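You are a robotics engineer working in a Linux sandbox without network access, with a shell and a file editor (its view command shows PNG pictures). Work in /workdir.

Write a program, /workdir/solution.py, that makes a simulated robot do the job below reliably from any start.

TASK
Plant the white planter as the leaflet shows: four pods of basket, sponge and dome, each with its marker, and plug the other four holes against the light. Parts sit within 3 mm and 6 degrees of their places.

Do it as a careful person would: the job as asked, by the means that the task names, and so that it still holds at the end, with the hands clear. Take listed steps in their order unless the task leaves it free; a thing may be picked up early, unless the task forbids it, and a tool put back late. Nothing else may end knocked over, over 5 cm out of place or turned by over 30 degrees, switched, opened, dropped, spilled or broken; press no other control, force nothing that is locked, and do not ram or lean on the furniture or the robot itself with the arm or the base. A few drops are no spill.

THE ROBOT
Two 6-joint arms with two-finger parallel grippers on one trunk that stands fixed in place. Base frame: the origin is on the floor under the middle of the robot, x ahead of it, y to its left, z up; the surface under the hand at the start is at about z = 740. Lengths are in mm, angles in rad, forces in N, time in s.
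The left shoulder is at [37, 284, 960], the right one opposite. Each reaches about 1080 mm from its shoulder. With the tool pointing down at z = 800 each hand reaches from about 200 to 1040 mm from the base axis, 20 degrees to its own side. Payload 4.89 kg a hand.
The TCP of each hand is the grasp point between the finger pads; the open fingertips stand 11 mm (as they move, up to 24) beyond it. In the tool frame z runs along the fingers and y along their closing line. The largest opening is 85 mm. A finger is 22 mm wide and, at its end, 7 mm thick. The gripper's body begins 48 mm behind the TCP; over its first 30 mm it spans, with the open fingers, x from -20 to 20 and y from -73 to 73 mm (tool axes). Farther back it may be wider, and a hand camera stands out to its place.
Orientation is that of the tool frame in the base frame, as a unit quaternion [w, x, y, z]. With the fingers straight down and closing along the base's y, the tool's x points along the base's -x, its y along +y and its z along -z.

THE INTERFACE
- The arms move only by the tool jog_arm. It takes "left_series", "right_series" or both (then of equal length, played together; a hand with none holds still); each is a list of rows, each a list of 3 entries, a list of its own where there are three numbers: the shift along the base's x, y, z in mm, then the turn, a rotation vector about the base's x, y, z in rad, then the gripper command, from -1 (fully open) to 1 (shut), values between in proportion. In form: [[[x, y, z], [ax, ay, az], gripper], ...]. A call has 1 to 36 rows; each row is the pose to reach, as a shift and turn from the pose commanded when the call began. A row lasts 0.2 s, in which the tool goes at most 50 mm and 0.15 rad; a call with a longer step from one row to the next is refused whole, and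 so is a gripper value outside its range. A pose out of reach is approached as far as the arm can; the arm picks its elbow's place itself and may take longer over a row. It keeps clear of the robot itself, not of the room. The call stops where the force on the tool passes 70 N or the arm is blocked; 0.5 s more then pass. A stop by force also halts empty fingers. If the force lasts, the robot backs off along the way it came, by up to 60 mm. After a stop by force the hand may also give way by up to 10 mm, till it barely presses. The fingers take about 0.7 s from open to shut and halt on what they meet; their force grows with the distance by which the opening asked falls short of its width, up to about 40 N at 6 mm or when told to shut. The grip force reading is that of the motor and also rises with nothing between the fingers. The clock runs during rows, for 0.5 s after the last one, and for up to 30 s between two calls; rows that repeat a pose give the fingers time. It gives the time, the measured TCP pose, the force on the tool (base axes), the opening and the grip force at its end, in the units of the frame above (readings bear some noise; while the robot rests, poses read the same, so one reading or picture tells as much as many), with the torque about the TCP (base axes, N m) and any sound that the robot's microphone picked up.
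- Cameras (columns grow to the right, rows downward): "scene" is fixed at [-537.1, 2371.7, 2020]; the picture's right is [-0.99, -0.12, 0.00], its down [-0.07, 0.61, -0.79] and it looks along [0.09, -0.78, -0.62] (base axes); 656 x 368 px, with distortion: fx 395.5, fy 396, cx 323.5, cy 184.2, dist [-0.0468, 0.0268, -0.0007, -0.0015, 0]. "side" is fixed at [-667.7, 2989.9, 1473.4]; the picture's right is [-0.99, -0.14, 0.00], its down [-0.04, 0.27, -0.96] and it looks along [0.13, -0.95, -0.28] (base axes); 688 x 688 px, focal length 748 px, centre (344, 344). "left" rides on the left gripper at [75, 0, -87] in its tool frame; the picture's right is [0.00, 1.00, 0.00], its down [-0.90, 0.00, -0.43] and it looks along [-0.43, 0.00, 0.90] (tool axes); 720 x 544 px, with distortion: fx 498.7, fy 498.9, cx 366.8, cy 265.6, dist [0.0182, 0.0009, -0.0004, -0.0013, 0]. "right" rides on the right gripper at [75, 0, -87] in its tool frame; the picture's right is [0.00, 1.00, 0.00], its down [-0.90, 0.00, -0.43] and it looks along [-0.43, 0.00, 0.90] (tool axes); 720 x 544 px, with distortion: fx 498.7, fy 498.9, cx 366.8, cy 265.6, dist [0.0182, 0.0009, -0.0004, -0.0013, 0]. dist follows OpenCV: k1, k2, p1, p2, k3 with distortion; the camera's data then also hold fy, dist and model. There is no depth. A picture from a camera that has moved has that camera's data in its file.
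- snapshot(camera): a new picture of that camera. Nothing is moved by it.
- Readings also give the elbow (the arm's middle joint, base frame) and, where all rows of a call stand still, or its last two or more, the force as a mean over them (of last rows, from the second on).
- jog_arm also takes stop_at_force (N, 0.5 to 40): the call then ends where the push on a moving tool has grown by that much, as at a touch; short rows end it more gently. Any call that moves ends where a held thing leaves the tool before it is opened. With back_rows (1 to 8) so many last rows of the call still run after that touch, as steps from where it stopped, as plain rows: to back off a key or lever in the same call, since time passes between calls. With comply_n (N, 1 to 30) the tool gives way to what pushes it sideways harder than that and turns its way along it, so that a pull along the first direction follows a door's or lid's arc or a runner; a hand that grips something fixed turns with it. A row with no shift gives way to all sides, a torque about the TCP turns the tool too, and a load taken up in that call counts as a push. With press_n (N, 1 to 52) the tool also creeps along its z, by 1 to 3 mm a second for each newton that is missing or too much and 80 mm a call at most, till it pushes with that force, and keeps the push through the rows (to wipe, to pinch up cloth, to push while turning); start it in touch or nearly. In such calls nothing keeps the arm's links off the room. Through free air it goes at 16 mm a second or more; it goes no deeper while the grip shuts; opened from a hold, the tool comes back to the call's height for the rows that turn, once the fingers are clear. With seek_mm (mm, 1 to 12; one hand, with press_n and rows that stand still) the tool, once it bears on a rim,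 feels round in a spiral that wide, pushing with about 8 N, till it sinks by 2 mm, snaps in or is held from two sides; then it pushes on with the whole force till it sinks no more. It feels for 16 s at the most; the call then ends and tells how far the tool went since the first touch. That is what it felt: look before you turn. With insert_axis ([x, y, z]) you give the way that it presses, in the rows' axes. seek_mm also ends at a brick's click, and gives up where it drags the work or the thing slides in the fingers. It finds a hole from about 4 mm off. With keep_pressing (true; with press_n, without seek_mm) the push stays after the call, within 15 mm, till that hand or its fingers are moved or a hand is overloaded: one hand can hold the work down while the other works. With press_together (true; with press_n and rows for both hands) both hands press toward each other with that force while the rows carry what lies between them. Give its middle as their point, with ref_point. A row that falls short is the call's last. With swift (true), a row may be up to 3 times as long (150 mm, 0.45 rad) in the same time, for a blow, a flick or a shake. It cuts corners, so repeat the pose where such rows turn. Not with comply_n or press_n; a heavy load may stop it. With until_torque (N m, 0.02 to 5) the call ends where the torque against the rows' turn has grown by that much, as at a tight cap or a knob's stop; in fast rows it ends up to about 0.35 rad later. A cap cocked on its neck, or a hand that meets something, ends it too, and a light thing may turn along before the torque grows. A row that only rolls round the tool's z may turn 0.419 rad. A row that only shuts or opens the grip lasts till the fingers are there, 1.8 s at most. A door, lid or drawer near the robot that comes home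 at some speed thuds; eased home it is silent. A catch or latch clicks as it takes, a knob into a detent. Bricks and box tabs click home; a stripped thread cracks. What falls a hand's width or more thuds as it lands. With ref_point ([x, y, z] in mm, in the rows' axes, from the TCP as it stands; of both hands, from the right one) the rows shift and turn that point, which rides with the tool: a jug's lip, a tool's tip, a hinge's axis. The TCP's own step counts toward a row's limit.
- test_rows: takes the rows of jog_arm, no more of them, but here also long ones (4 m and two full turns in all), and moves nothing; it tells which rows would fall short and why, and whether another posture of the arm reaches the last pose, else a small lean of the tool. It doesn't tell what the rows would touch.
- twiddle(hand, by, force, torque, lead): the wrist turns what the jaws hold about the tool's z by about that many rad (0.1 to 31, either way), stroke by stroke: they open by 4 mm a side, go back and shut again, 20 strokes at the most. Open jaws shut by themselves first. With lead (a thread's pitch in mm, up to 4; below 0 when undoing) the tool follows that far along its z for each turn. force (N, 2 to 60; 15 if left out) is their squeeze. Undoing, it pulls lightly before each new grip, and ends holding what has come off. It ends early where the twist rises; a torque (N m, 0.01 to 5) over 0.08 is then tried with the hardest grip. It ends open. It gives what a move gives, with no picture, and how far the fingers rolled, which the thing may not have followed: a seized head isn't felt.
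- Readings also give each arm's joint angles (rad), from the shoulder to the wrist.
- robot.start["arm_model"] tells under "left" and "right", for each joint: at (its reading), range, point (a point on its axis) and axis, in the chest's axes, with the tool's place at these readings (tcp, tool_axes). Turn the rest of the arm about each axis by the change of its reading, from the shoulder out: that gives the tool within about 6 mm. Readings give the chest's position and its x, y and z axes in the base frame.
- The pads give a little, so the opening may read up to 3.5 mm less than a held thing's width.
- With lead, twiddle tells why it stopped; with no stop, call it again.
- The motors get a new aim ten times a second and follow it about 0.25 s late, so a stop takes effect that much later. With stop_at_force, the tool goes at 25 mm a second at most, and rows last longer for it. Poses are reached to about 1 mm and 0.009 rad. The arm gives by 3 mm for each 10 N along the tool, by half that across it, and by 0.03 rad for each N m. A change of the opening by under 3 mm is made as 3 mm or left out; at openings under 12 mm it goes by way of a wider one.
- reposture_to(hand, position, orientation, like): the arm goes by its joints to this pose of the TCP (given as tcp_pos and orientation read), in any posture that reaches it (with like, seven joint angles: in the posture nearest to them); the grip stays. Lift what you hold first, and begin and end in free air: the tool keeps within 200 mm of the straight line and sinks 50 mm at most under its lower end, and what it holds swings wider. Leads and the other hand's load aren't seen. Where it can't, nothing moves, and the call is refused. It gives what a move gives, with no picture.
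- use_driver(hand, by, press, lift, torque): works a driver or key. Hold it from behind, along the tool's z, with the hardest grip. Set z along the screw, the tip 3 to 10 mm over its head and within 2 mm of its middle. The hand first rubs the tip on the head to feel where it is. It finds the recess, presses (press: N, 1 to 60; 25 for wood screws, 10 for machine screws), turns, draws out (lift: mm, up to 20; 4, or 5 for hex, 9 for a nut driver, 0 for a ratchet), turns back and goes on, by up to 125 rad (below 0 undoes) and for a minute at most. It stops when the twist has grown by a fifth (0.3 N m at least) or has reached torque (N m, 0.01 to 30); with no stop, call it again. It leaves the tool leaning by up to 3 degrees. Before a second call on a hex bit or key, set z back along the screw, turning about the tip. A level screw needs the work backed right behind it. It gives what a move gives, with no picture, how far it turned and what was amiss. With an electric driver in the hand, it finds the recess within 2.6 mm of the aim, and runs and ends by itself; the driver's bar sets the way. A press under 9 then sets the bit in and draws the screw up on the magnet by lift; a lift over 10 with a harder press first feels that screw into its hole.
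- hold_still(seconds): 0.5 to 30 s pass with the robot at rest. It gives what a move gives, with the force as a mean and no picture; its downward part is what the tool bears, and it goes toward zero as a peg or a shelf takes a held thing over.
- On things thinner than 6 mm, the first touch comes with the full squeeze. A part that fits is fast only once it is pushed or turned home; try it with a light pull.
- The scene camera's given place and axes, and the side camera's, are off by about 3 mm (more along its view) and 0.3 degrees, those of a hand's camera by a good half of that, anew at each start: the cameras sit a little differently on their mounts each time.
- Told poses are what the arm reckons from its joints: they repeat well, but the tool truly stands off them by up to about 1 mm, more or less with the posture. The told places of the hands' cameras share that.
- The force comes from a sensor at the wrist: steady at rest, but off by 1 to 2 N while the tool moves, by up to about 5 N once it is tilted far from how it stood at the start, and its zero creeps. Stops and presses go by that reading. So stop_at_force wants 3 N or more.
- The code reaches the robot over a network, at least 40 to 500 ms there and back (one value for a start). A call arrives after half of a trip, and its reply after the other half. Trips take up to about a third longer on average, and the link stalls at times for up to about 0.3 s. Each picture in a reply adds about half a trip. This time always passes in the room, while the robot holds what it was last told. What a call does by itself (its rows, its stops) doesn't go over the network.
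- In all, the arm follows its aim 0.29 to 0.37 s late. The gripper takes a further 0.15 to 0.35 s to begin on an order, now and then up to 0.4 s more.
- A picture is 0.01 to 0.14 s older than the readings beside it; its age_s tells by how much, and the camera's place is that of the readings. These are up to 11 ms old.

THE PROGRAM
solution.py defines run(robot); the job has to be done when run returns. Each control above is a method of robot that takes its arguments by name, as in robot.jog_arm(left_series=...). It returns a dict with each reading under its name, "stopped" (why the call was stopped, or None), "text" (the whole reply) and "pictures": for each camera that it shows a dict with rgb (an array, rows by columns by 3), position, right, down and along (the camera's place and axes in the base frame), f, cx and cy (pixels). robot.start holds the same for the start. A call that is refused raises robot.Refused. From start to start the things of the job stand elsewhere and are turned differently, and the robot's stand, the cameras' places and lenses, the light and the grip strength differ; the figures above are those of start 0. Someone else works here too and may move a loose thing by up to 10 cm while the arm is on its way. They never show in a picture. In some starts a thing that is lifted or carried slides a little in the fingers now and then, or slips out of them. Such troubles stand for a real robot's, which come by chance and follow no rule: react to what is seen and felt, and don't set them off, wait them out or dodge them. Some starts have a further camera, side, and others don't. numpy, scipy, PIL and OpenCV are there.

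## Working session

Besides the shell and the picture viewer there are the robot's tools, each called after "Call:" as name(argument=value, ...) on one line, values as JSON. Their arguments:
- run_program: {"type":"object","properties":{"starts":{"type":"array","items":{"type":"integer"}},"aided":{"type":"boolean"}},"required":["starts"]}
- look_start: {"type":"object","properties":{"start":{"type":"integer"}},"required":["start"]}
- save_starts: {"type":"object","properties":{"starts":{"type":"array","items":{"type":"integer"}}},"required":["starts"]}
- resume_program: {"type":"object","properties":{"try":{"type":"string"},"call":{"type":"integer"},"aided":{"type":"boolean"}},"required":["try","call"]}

Start 0 reads:
time: 0.0
left_tcp_pos: [521.0, 206.9, 1113.4]
left_orientation: [0.0, 0.0, 1.0, 0.0]
left_force: [0.0, 0.0, 0.0]
left_torque: [0.0, 0.0, 0.0]
left_grip_width: 85.2
left_gripper_force: 0.0
left_joint angles: [0.166, -0.003, 0.0, 1.649, 1.648, 1.571, 0.166]
left_elbow: [57.8, 413.0, 1384.9]
right_tcp_pos: [636.1, -419.5, 1046.2]
right_orientation: [0.0, 0.001, 1.0, 0.0]
right_force: [0.0, 0.0, 0.0]
right_torque: [0.0, 0.0, 0.0]
right_grip_width: 85.2
right_gripper_force: 0.0
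right_joint angles: [-0.234, 0.187, 0.0, 1.616, 1.801, 1.571, -0.232]
right_elbow: [138.1, -431.0, 1378.0]
chest position: [-0.1, 0.2, 960.0]
chest axes: [[1.0, 0.0, 0.0], [0.0, 1.0, 0.0], [0.0, 0.0, 1.0]]
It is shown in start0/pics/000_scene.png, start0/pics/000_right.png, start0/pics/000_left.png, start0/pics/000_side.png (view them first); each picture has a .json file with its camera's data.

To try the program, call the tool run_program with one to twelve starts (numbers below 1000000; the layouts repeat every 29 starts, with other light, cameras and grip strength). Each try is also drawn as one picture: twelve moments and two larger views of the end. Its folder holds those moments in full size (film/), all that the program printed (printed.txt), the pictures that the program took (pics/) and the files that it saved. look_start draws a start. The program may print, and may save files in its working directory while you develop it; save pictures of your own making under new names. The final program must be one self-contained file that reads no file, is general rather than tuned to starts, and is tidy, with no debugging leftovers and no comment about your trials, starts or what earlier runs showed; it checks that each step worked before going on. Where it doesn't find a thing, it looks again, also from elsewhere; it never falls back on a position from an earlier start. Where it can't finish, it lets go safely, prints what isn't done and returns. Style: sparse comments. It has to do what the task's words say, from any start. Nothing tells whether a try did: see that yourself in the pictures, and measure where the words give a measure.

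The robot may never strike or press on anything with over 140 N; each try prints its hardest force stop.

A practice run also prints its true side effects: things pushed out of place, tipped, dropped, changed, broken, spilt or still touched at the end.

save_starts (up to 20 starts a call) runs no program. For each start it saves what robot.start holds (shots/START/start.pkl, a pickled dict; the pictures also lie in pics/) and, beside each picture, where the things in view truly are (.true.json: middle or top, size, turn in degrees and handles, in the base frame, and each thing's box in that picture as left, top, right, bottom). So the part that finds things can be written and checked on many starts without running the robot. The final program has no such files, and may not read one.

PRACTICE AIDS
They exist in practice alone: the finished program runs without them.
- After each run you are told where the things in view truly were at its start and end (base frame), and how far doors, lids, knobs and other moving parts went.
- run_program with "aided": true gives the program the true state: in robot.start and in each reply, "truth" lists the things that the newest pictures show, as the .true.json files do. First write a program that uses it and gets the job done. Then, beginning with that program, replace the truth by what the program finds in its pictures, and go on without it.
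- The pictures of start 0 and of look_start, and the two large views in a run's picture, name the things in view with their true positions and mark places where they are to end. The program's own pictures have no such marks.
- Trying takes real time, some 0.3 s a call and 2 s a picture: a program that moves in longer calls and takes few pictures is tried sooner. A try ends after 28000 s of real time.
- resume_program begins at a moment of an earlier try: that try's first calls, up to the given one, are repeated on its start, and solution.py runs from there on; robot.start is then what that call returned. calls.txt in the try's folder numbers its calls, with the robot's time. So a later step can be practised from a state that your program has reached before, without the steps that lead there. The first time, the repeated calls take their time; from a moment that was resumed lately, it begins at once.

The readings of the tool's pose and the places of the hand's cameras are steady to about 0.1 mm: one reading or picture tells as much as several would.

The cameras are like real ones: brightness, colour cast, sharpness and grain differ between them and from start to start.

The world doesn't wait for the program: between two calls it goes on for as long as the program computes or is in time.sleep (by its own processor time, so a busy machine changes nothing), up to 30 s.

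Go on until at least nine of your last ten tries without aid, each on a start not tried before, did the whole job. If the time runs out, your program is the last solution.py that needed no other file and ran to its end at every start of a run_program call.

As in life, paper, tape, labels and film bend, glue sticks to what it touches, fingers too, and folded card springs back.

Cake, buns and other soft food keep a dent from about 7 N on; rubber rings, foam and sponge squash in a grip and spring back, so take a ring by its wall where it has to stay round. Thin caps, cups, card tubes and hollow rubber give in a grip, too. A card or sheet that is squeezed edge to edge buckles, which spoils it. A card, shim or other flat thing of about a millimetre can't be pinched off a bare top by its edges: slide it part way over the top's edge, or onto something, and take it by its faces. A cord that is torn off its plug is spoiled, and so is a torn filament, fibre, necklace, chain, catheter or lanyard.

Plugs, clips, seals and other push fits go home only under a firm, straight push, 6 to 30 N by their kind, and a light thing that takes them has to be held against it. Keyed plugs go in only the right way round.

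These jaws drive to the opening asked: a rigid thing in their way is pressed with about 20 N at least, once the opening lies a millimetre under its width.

```bash
cd /workdir; ls -laR . | head -50; cat start0/pics/*.json | head -150; nproc; free -g; python3 -V
```

```text
.:
total 16
drwxr-xr-x  4 agent agent 4096 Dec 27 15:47 .
drwxr-xr-x 22 root  root  4096 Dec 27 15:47 ..
drwxr-xr-x  2 agent agent 4096 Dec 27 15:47 pics
drwxr-xr-x  3 agent agent 4096 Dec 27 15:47 start0

./pics:
total 8
drwxr-xr-x 2 agent agent 4096 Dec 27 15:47 .
drwxr-xr-x 4 agent agent 4096 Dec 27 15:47 ..

./start0:
total 12
drwxr-xr-x 3 agent agent 4096 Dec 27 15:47 .
drwxr-xr-x 4 agent agent 4096 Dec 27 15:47 ..
drwxr-xr-x 2 agent agent 4096 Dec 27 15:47 pics

./start0/pics:
total 1960
drwxr-xr-x 2 agent agent   4096 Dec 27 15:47 .
drwxr-xr-x 3 agent agent   4096 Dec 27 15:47 ..
-rw-r--r-- 1 agent agent    271 Jan  1  1970 000_left.json
-rw-r--r-- 1 agent agent 465755 Jan  1  1970 000_left.png
-rw-r--r-- 1 agent agent    275 Jan  1  1970 000_right.json
-rw-r--r-- 1 agent agent 504553 Jan  1  1970 000_right.png
-rw-r--r-- 1 agent agent    277 Jan  1  1970 000_scene.json
-rw-r--r-- 1 agent agent 376417 Jan  1  1970 000_scene.png
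-rw-r--r-- 1 agent agent    198 Jan  1  1970 000_side.json
-rw-r--r-- 1 agent agent 629659 Jan  1  1970 000_side.png
{"position": [445.9, 207.3, 1200.9], "right": [0.0004, 1.0, -0.0], "down": [0.9026, -0.0003, 0.4304], "along": [0.4304, -0.0001, -0.9026], "f": 498.7, "cx": 366.8, "cy": 265.6, "fy": 498.9, "dist": [0.0182, 0.0009, -0.0004, -0.0013, 0], "model": "radial", "age_s": 0.027}{"position": [561.7, -420.4, 1134.4], "right": [0.0018, 1.0, -0.0006], "down": [0.9027, -0.0014, 0.4304], "along": [0.4304, -0.0013, -0.9027], "f": 498.7, "cx": 366.8, "cy": 265.6, "fy": 498.9, "dist": [0.0182, 0.0009, -0.0004, -0.0013, 0], "model": "radial", "age_s": 0.017}{"position": [-537.1, 2371.7, 2020.0], "right": [-0.9929, -0.1193, 0.0], "down": [-0.0735, 0.6113, -0.788], "along": [0.094, -0.7824, -0.6157], "f": 395.5, "cx": 323.5, "cy": 184.2, "fy": 396.0, "dist": [-0.0468, 0.0268, -0.0007, -0.0015, 0], "model": "radial", "age_s": 0.028}{"position": [-667.7, 2989.9, 1473.4], "right": [-0.9901, -0.1401, 0.0], "down": [-0.0388, 0.2742, -0.9609], "along": [0.1346, -0.9514, -0.277], "f": 748.1, "cx": 344.0, "cy": 344.0, "age_s": 0.046}2
               total        used        free      shared  buff/cache   available
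Mem:               3           0           3           0           0           3
Swap:              0           0           0
Python 3.13.15
```

View /workdir/start0/pics/000_scene.png

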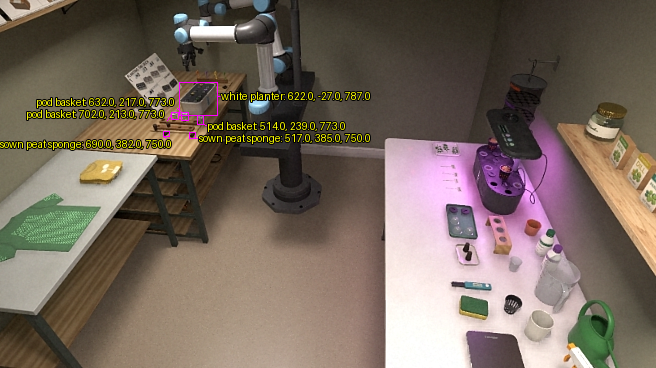

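View /workdir/start0/pics/000_right.png

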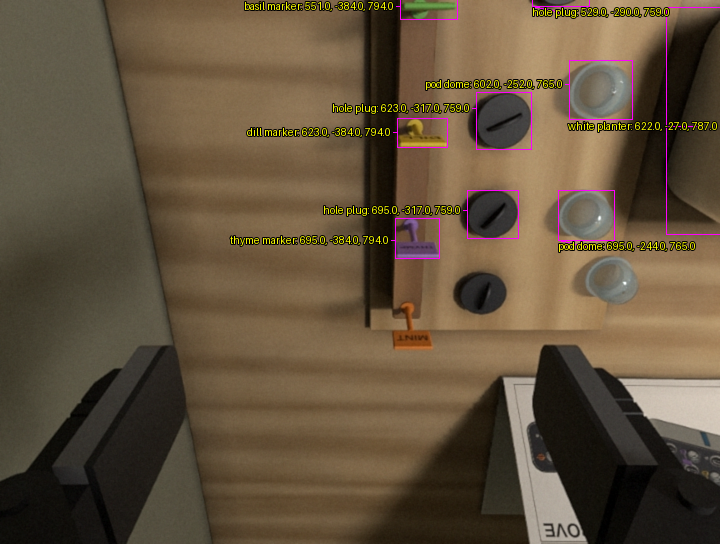

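View /workdir/start0/pics/000_left.png

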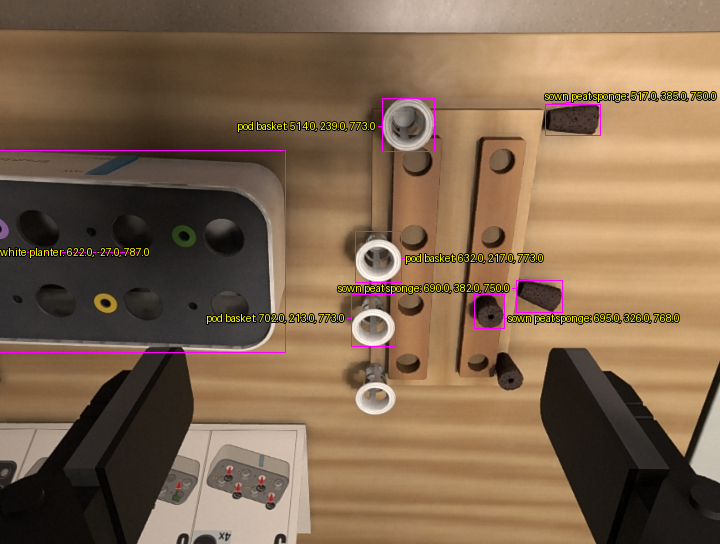

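View /workdir/start0/pics/000_side.png

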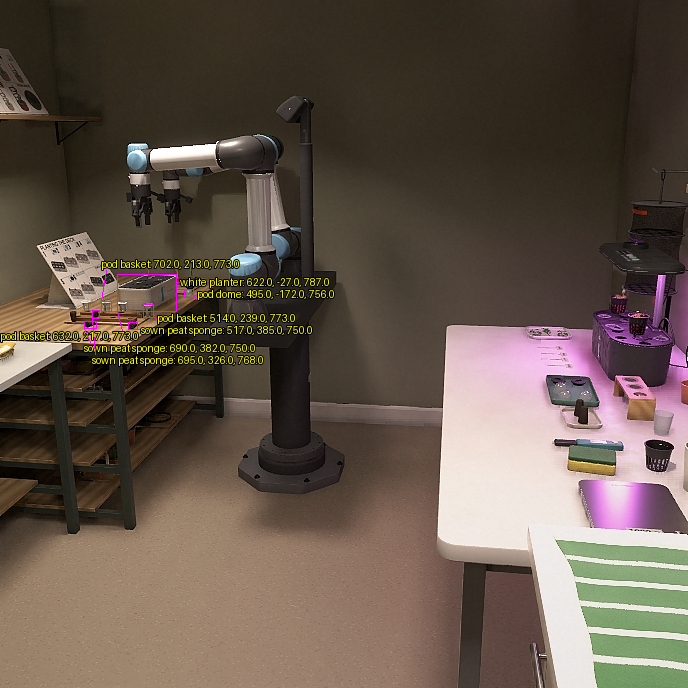

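Call:
save_starts(starts=[0,1,2,3,4,5,6,7,8,9,10,11,12,13,14,15,16,17,18,19])

```text
shots/0: start.pkl, pics/000_scene.true.json, pics/000_right.true.json, pics/000_left.true.json, pics/000_side.true.json
shots/1: start.pkl, pics/000_scene.true.json, pics/000_right.true.json, pics/000_left.true.json, pics/000_side.true.json
shots/2: start.pkl, pics/000_scene.true.json, pics/000_right.true.json, pics/000_left.true.json, pics/000_side.true.json
shots/3: start.pkl, pics/000_scene.true.json, pics/000_right.true.json, pics/000_left.true.json, pics/000_side.true.json
shots/4: start.pkl, pics/000_scene.true.json, pics/000_right.true.json, pics/000_left.true.json, pics/000_side.true.json
shots/5: start.pkl, pics/000_scene.true.json, pics/000_right.true.json, pics/000_left.true.json, pics/000_side.true.json
shots/6: start.pkl, pics/000_scene.true.json, pics/000_right.true.json, pics/000_left.true.json, pics/000_side.true.json
shots/7: start.pkl, pics/000_scene.true.json, pics/000_right.true.json, pics/000_left.true.json, pics/000_side.true.json
shots/8: start.pkl, pics/000_scene.true.json, pics/000_right.true.json, pics/000_left.true.json, pics/000_side.true.json
shots/9: start.pkl, pics/000_scene.true.json, pics/000_right.true.json, pics/000_left.true.json, pics/000_side.true.json
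shots/10: start.pkl, pics/000_scene.true.json, pics/000_right.true.json, pics/000_left.true.json, pics/000_side.true.json
shots/11: start.pkl, pics/000_scene.true.json, pics/000_right.true.json, pics/000_left.true.json, pics/000_side.true.json
shots/12: start.pkl, pics/000_scene.true.json, pics/000_right.true.json, pics/000_left.true.json, pics/000_side.true.json
shots/13: start.pkl, pics/000_scene.true.json, pics/000_right.true.json, pics/000_left.true.json, pics/000_side.true.json
shots/14: start.pkl, pics/000_scene.true.json, pics/000_right.true.json, pics/000_left.true.json, pics/000_side.true.json
shots/15: start.pkl, pics/000_scene.true.json, pics/000_right.true.json, pics/000_left.true.json, pics/000_side.true.json
shots/16: start.pkl, pics/000_scene.true.json, pics/000_right.true.json, pics/000_left.true.json, pics/000_side.true.json
shots/17: start.pkl, pics/000_scene.true.json, pics/000_right.true.json, pics/000_left.true.json, pics/000_side.true.json
shots/18: start.pkl, pics/000_scene.true.json, pics/000_right.true.json, pics/000_left.true.json, pics/000_side.true.json
shots/19: start.pkl, pics/000_scene.true.json, pics/000_right.true.json, pics/000_left.true.json, pics/000_side.true.json
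```

Call:
look_start(start=1)

```text
time: 0.0
left_tcp_pos: [636.3, 206.3, 1041.1]
left_orientation: [0.0, -0.001, 1.0, 0.0]
left_force: [0.0, 0.0, 0.0]
left_torque: [0.0, 0.0, 0.0]
left_grip_width: 85.1
left_gripper_force: 0.1
left_joint angles: [0.136, 0.279, 0.0, 1.51, 1.791, 1.571, 0.136]
left_elbow: [175.2, 396.9, 1367.9]
right_tcp_pos: [635.4, -314.5, 1035.9]
right_orientation: [0.0, 0.0, 1.0, 0.0]
right_force: [0.0, 0.0, 0.0]
right_torque: [0.0, 0.0, 0.0]
right_grip_width: 85.1
right_gripper_force: 0.1
right_joint angles: [-0.051, 0.213, 0.0, 1.609, 1.822, 1.571, -0.051]
right_elbow: [150.0, -416.9, 1375.1]
chest position: [-0.0, 0.1, 959.9]
chest axes: [[1.0, 0.0004, 0.0], [-0.0004, 1.0, 0.0], [0.0, 0.0, 1.0]]
pictures: runs/002_start1/pics/000_scene.png, runs/002_start1/pics/000_right.png, runs/002_start1/pics/000_left.png, runs/002_start1/pics/000_side.png
```

Call:
save_starts(starts=[20,21,22,23,24,25,26,27,28])

```text
shots/20: start.pkl, pics/000_scene.true.json, pics/000_right.true.json, pics/000_left.true.json, pics/000_side.true.json
shots/21: start.pkl, pics/000_scene.true.json, pics/000_right.true.json, pics/000_left.true.json, pics/000_side.true.json
shots/22: start.pkl, pics/000_scene.true.json, pics/000_right.true.json, pics/000_left.true.json, pics/000_side.true.json
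shots/23: start.pkl, pics/000_scene.true.json, pics/000_right.true.json, pics/000_left.true.json, pics/000_side.true.json
shots/24: start.pkl, pics/000_scene.true.json, pics/000_right.true.json, pics/000_left.true.json, pics/000_side.true.json
shots/25: start.pkl, pics/000_scene.true.json, pics/000_right.true.json, pics/000_left.true.json, pics/000_side.true.json
shots/26: start.pkl, pics/000_scene.true.json, pics/000_right.true.json, pics/000_left.true.json, pics/000_side.true.json
shots/27: start.pkl, pics/000_scene.true.json, pics/000_right.true.json, pics/000_left.true.json, pics/000_side.true.json
shots/28: start.pkl, pics/000_scene.true.json, pics/000_right.true.json, pics/000_left.true.json, pics/000_side.true.json
```

```bash
cd /workdir; cat shots/0/pics/000_left.true.json; echo; cat shots/0/pics/000_right.true.json; echo; python3 -c "
import pickle
d=pickle.load(open('shots/0/start.pkl','rb'))
for k,v in d.items():
    if k=='pictures':
        for c,p in v.items(): print(c,{a:(b if a!='rgb' else b.shape) for a,b in p.items()})
    else: print(k,v)
"; pip list 2>/dev/null
```

```text
{"time_s": 0.0, "things": [{"name": "white planter", "centre": [622.0, -27.0, 787.0], "size": [315.0, 150.0, 95.0], "yaw": -92.0, "tilt": 0, "foot_top_z": [740.0, 835.0], "box": [-6, 150, 285, 352]}, {"name": "pod basket", "centre": [514.0, 239.0, 773.0], "size": [42.0, 40.0, 48.0], "yaw": -110.0, "tilt": 0, "foot_top_z": [749.0, 797.0], "box": [382, 98, 434, 151]}, {"name": "sown peat sponge", "centre": [517.0, 385.0, 750.0], "size": [25.0, 24.0, 38.0], "yaw": 177.0, "tilt": 84, "foot_top_z": [731.0, 769.0], "box": [545, 104, 600, 135]}, {"name": "pod dome", "centre": [495.0, -172.0, 756.0], "size": [39.0, 39.0, 32.0], "yaw": 31.0, "tilt": 0, "foot_top_z": [740.0, 772.0]}, {"name":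 "hole plug", "centre": [529.0, -290.0, 759.0], "size": [39.0, 39.0, 20.0], "yaw": 65.0, "tilt": 0, "foot_top_z": [749.0, 769.0]}, {"name": "basil marker", "centre": [551.0, -384.0, 794.0], "size": [28.0, 11.0, 86.0], "yaw": -90.0, "tilt": 0, "foot_top_z": [751.0, 837.0]}, {"name": "pod basket", "centre": [632.0, 217.0, 773.0], "size": [42.0, 40.0, 48.0], "yaw": -109.0, "tilt": 0, "foot_top_z": [749.0, 797.0], "box": [355, 231, 401, 282]}, {"name": "sown peat sponge", "centre": [690.0, 382.0, 750.0], "size": [25.0, 24.0, 38.0], "yaw": -22.0, "tilt": 84, "foot_top_z": [731.0, 769.0], "box": [516, 280, 562, 312]}, {"name": "pod dome", "centre": [602.0, -252.0, 765.0], "size": [39.0, 39.0, 32.0], "yaw": 154.0, "tilt": 0, "foot_top_z": [749.0, 781.0]}, {"name": "hole plug", "centre": [623.0, -317.0, 759.0], "size": [39.0, 39.0, 20.0], "yaw": -65.0, "tilt": 0, "foot_top_z": [749.0, 769.0]}, {"name": "dill marker", "centre": [623.0, -384.0, 794.0], "size": [28.0, 11.0, 86.0], "yaw": -90.0, "tilt": 0, "foot_top_z": [751.0, 837.0]}, {"name": "pod basket", "centre": [702.0, 213.0, 773.0], "size": [42.0, 40.0, 48.0], "yaw": -102.0, "tilt": 0, "foot_top_z": [749.0, 797.0], "box": [351, 294, 395, 346]}, {"name": "sown peat sponge", "centre": [695.0, 326.0, 768.0], "size": [25.0, 24.0, 38.0], "yaw": -90.0, "tilt": 0, "foot_top_z": [749.0, 787.0], "box": [474, 294, 504, 328]}, {"name": "pod dome", "centre": [695.0, -244.0, 765.0], "size": [39.0, 39.0, 32.0], "yaw": -90.0, "tilt": 0, "foot_top_z": [749.0, 781.0]}, {"name": "hole plug", "centre": [695.0, -317.0, 759.0], "size": [39.0, 39.0, 20.0], "yaw": -40.0, "tilt": 0, "foot_top_z": [749.0, 769.0]}, {"name": "thyme marker", "centre": [695.0, -384.0, 794.0], "size": [28.0, 11.0, 86.0], "yaw": -90.0, "tilt": 0, "foot_top_z": [751.0, 837.0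]}]}
{"time_s": 0.0, "things": [{"name": "white planter", "centre": [622.0, -27.0, 787.0], "size": [315.0, 150.0, 95.0], "yaw": -92.0, "tilt": 0, "foot_top_z": [740.0, 835.0], "box": [666, 7, 739, 234]}, {"name": "pod basket", "centre": [514.0, 239.0, 773.0], "size": [42.0, 40.0, 48.0], "yaw": -110.0, "tilt": 0, "foot_top_z": [749.0, 797.0]}, {"name": "sown peat sponge", "centre": [517.0, 385.0, 750.0], "size": [25.0, 24.0, 38.0], "yaw": 177.0, "tilt": 84, "foot_top_z": [731.0, 769.0]}, {"name": "pod dome", "centre": [495.0, -172.0, 756.0], "size": [39.0, 39.0, 32.0], "yaw": 31.0, "tilt": 0, "foot_top_z": [740.0, 772.0]}, {"name": "hole plug", "centre": [529.0, -290.0, 759.0], "size": [39.0, 39.0, 20.0], "yaw": 65.0, "tilt": 0, "foot_top_z": [749.0, 769.0], "box": [532, -16, 589, 6]}, {"name": "basil marker", "centre": [551.0, -384.0, 794.0], "size": [28.0, 11.0, 86.0], "yaw": -90.0, "tilt": 0, "foot_top_z": [751.0, 837.0], "box": [400, -1, 457, 19]}, {"name": "pod basket", "centre": [632.0, 217.0, 773.0], "size": [42.0, 40.0, 48.0], "yaw": -109.0, "tilt": 0, "foot_top_z": [749.0, 797.0]}, {"name": "sown peat sponge", "centre": [690.0, 382.0, 750.0], "size": [25.0, 24.0, 38.0], "yaw": -22.0, "tilt": 84, "foot_top_z": [731.0, 769.0]}, {"name": "pod dome", "centre": [602.0, -252.0, 765.0], "size": [39.0, 39.0, 32.0], "yaw": 154.0, "tilt": 0, "foot_top_z": [749.0, 781.0], "box": [569, 60, 632, 119]}, {"name": "hole plug", "centre": [623.0, -317.0, 759.0], "size": [39.0, 39.0, 20.0], "yaw": -65.0, "tilt": 0, "foot_top_z": [749.0, 769.0], "box": [476, 92, 531, 149]}, {"name": "dill marker", "centre": [623.0, -384.0, 794.0], "size": [28.0, 11.0, 86.0], "yaw": -90.0, "tilt": 0, "foot_top_z": [751.0, 837.0], "box": [397, 118, 447, 147]}, {"name": "pod basket", "centre": [702.0,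 213.0, 773.0], "size": [42.0, 40.0, 48.0], "yaw": -102.0, "tilt": 0, "foot_top_z": [749.0, 797.0]}, {"name": "sown peat sponge", "centre": [695.0, 326.0, 768.0], "size": [25.0, 24.0, 38.0], "yaw": -90.0, "tilt": 0, "foot_top_z": [749.0, 787.0]}, {"name": "pod dome", "centre": [695.0, -244.0, 765.0], "size": [39.0, 39.0, 32.0], "yaw": -90.0, "tilt": 0, "foot_top_z": [749.0, 781.0], "box": [558, 190, 614, 240]}, {"name": "hole plug", "centre": [695.0, -317.0, 759.0], "size": [39.0, 39.0, 20.0], "yaw": -40.0, "tilt": 0, "foot_top_z": [749.0, 769.0], "box": [467, 190, 518, 238]}, {"name": "thyme marker", "centre": [695.0, -384.0, 794.0], "size": [28.0, 11.0, 86.0], "yaw": -90.0, "tilt": 0, "foot_top_z": [751.0, 837.0], "box": [395, 218, 439, 258]}]}
stopped None
text time: 0.0
left_tcp_pos: [521.0, 206.9, 1113.4]
left_orientation: [0.0, 0.0, 1.0, 0.0]
left_force: [0.0, 0.0, 0.0]
left_torque: [0.0, 0.0, 0.0]
left_grip_width: 85.2
left_gripper_force: 0.0
left_joint angles: [0.166, -0.003, 0.0, 1.649, 1.648, 1.571, 0.166]
left_elbow: [57.8, 413.0, 1384.9]
right_tcp_pos: [636.1, -419.5, 1046.2]
right_orientation: [0.0, 0.001, 1.0, 0.0]
right_force: [0.0, 0.0, 0.0]
right_torque: [0.0, 0.0, 0.0]
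right_grip_width: 85.2
right_gripper_force: 0.0
right_joint angles: [-0.234, 0.187, 0.0, 1.616, 1.801, 1.571, -0.232]
right_elbow: [138.1, -431.0, 1378.0]
chest position: [-0.1, 0.2, 960.0]
chest axes: [[1.0, 0.0, 0.0], [0.0, 1.0, 0.0], [0.0, 0.0, 1.0]]
time 0.0
left_tcp_pos [521.0, 206.9, 1113.4]
left_orientation [0.0, 0.0, 1.0, 0.0]
left_force [0.0, 0.0, 0.0]
left_torque [0.0, 0.0, 0.0]
left_grip_width 85.2
left_gripper_force 0.0
left_joint angles [0.166, -0.003, 0.0, 1.649, 1.648, 1.571, 0.166]
left_elbow [57.8, 413.0, 1384.9]
right_tcp_pos [636.1, -419.5, 1046.2]
right_orientation [0.0, 0.001, 1.0, 0.0]
right_force [0.0, 0.0, 0.0]
right_torque [0.0, 0.0, 0.0]
right_grip_width 85.2
right_gripper_force 0.0
right_joint angles [-0.234, 0.187, 0.0, 1.616, 1.801, 1.571, -0.232]
right_elbow [138.1, -431.0, 1378.0]
chest position [-0.1, 0.2, 960.0]
chest axes [[1.0, 0.0, 0.0], [0.0, 1.0, 0.0], [0.0, 0.0, 1.0]]
scene {'position': array([-537.1, 2371.7, 2020. ]), 'right': array([-0.9929, -0.1193,  0.    ]), 'down': array([-0.0735,  0.6113, -0.788 ]), 'along': array([ 0.094 , -0.7824, -0.6157]), 'f': 395.5, 'cx': 323.5, 'cy': 184.2, 'fy': 396.0, 'dist': array([-0.0468,  0.0268, -0.0007, -0.0015,  0.    ]), 'model': 'radial', 'age_s': 0.028, 'rgb': (368, 656, 3)}
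right {'position': array([ 561.7, -420.4, 1134.4]), 'right': array([ 1.8e-03,  1.0e+00, -6.0e-04]), 'down': array([ 0.9027, -0.0014,  0.4304]), 'along': array([ 0.4304, -0.0013, -0.9027]), 'f': 498.7, 'cx': 366.8, 'cy': 265.6, 'fy': 498.9, 'dist': array([ 0.0182,  0.0009, -0.0004, -0.0013,  0.    ]), 'model': 'radial', 'age_s': 0.017, 'rgb': (544, 720, 3)}
left {'position': array([ 445.9,  207.3, 1200.9]), 'right': array([ 4.e-04,  1.e+00, -0.e+00]), 'down': array([ 9.026e-01, -3.000e-04,  4.304e-01]), 'along': array([ 4.304e-01, -1.000e-04, -9.026e-01]), 'f': 498.7, 'cx': 366.8, 'cy': 265.6, 'fy': 498.9, 'dist': array([ 0.0182,  0.0009, -0.0004, -0.0013,  0.    ]), 'model': 'radial', 'age_s': 0.027, 'rgb': (544, 720, 3)}
side {'position': array([-667.7, 2989.9, 1473.4]), 'right': array([-0.9901, -0.1401,  0.    ]), 'down': array([-0.0388,  0.2742, -0.9609]), 'along': array([ 0.1346, -0.9514, -0.277 ]), 'f': 748.1, 'cx': 344.0, 'cy': 344.0, 'age_s': 0.046, 'rgb': (688, 688, 3)}
arm_model {'left': {'at': [0.16581, -0.00297, 0.0, 1.64969, 1.64742, 1.57062, 0.16563], 'range': [[-2.96706, 2.96706], [-1.65806, 1.95477], [0.0, 0.0], [0.03491, 2.86234], [-1.15192, 4.76475], [-2.96706, 2.96706], [-3.05433, 3.05433]], 'point': [[60.0, 420.0, 0.0], [37.2, 283.9, 0.0], [37.2, 283.9, 0.0], [57.6, 413.3, 425.0], [443.1, 348.8, 395.3], [422.1, 223.5, 395.3], [520.8, 207.0, 295.3]], 'axis': [[0.0, 0.0, -1.0], [0.1651, 0.9863, 0.0], [0.0, 0.0, 0.0], [0.1651, 0.9863, 0.0], [-0.1651, -0.9863, 0.0], [0.9863, -0.1651, 0.0006], [-0.0006, 0.0003, 1.0]], 'slides': [False, False, False, False, False, False, False], 'tcp': [520.9, 206.9, 153.3], 'tool_axes': [[-1.0, 0.0002, -0.0006], [0.0002, 1.0, -0.0003], [0.0006, -0.0003, -1.0]]}, 'right': {'at': [-0.2337, 0.18605, 0.0, 1.6153, 1.80188, 1.57132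, -0.23195], 'range': [[-2.96706, 2.96706], [-1.65806, 1.95477], [0.0, 0.0], [0.03491, 2.86234], [-1.15192, 4.76475], [-2.96706, 2.96706], [-3.05433, 3.05433]], 'point': [[60.0, -420.0, 0.0], [92.0, -285.8, 0.0], [92.0, -285.8, 0.0], [138.1, -431.4, 417.7], [509.3, -519.8, 328.1], [538.8, -396.2, 328.1], [636.1, -419.5, 228.1]], 'axis': [[0.0, 0.0, 1.0], [0.2316, 0.9728, 0.0], [0.0, 0.0, 0.0], [0.2316, 0.9728, 0.0], [-0.2316, -0.9728, 0.0], [-0.9728, 0.2316, -0.0004], [0.0003, -0.0006, -1.0]], 'slides': [False, False, False, False, False, False, False], 'tcp': [636.1, -419.5, 86.1], 'tool_axes': [[-1.0, 0.0017, -0.0003], [0.0017, 1.0, -0.0006], [0.0003, -0.0006, -1.0]]}}
```

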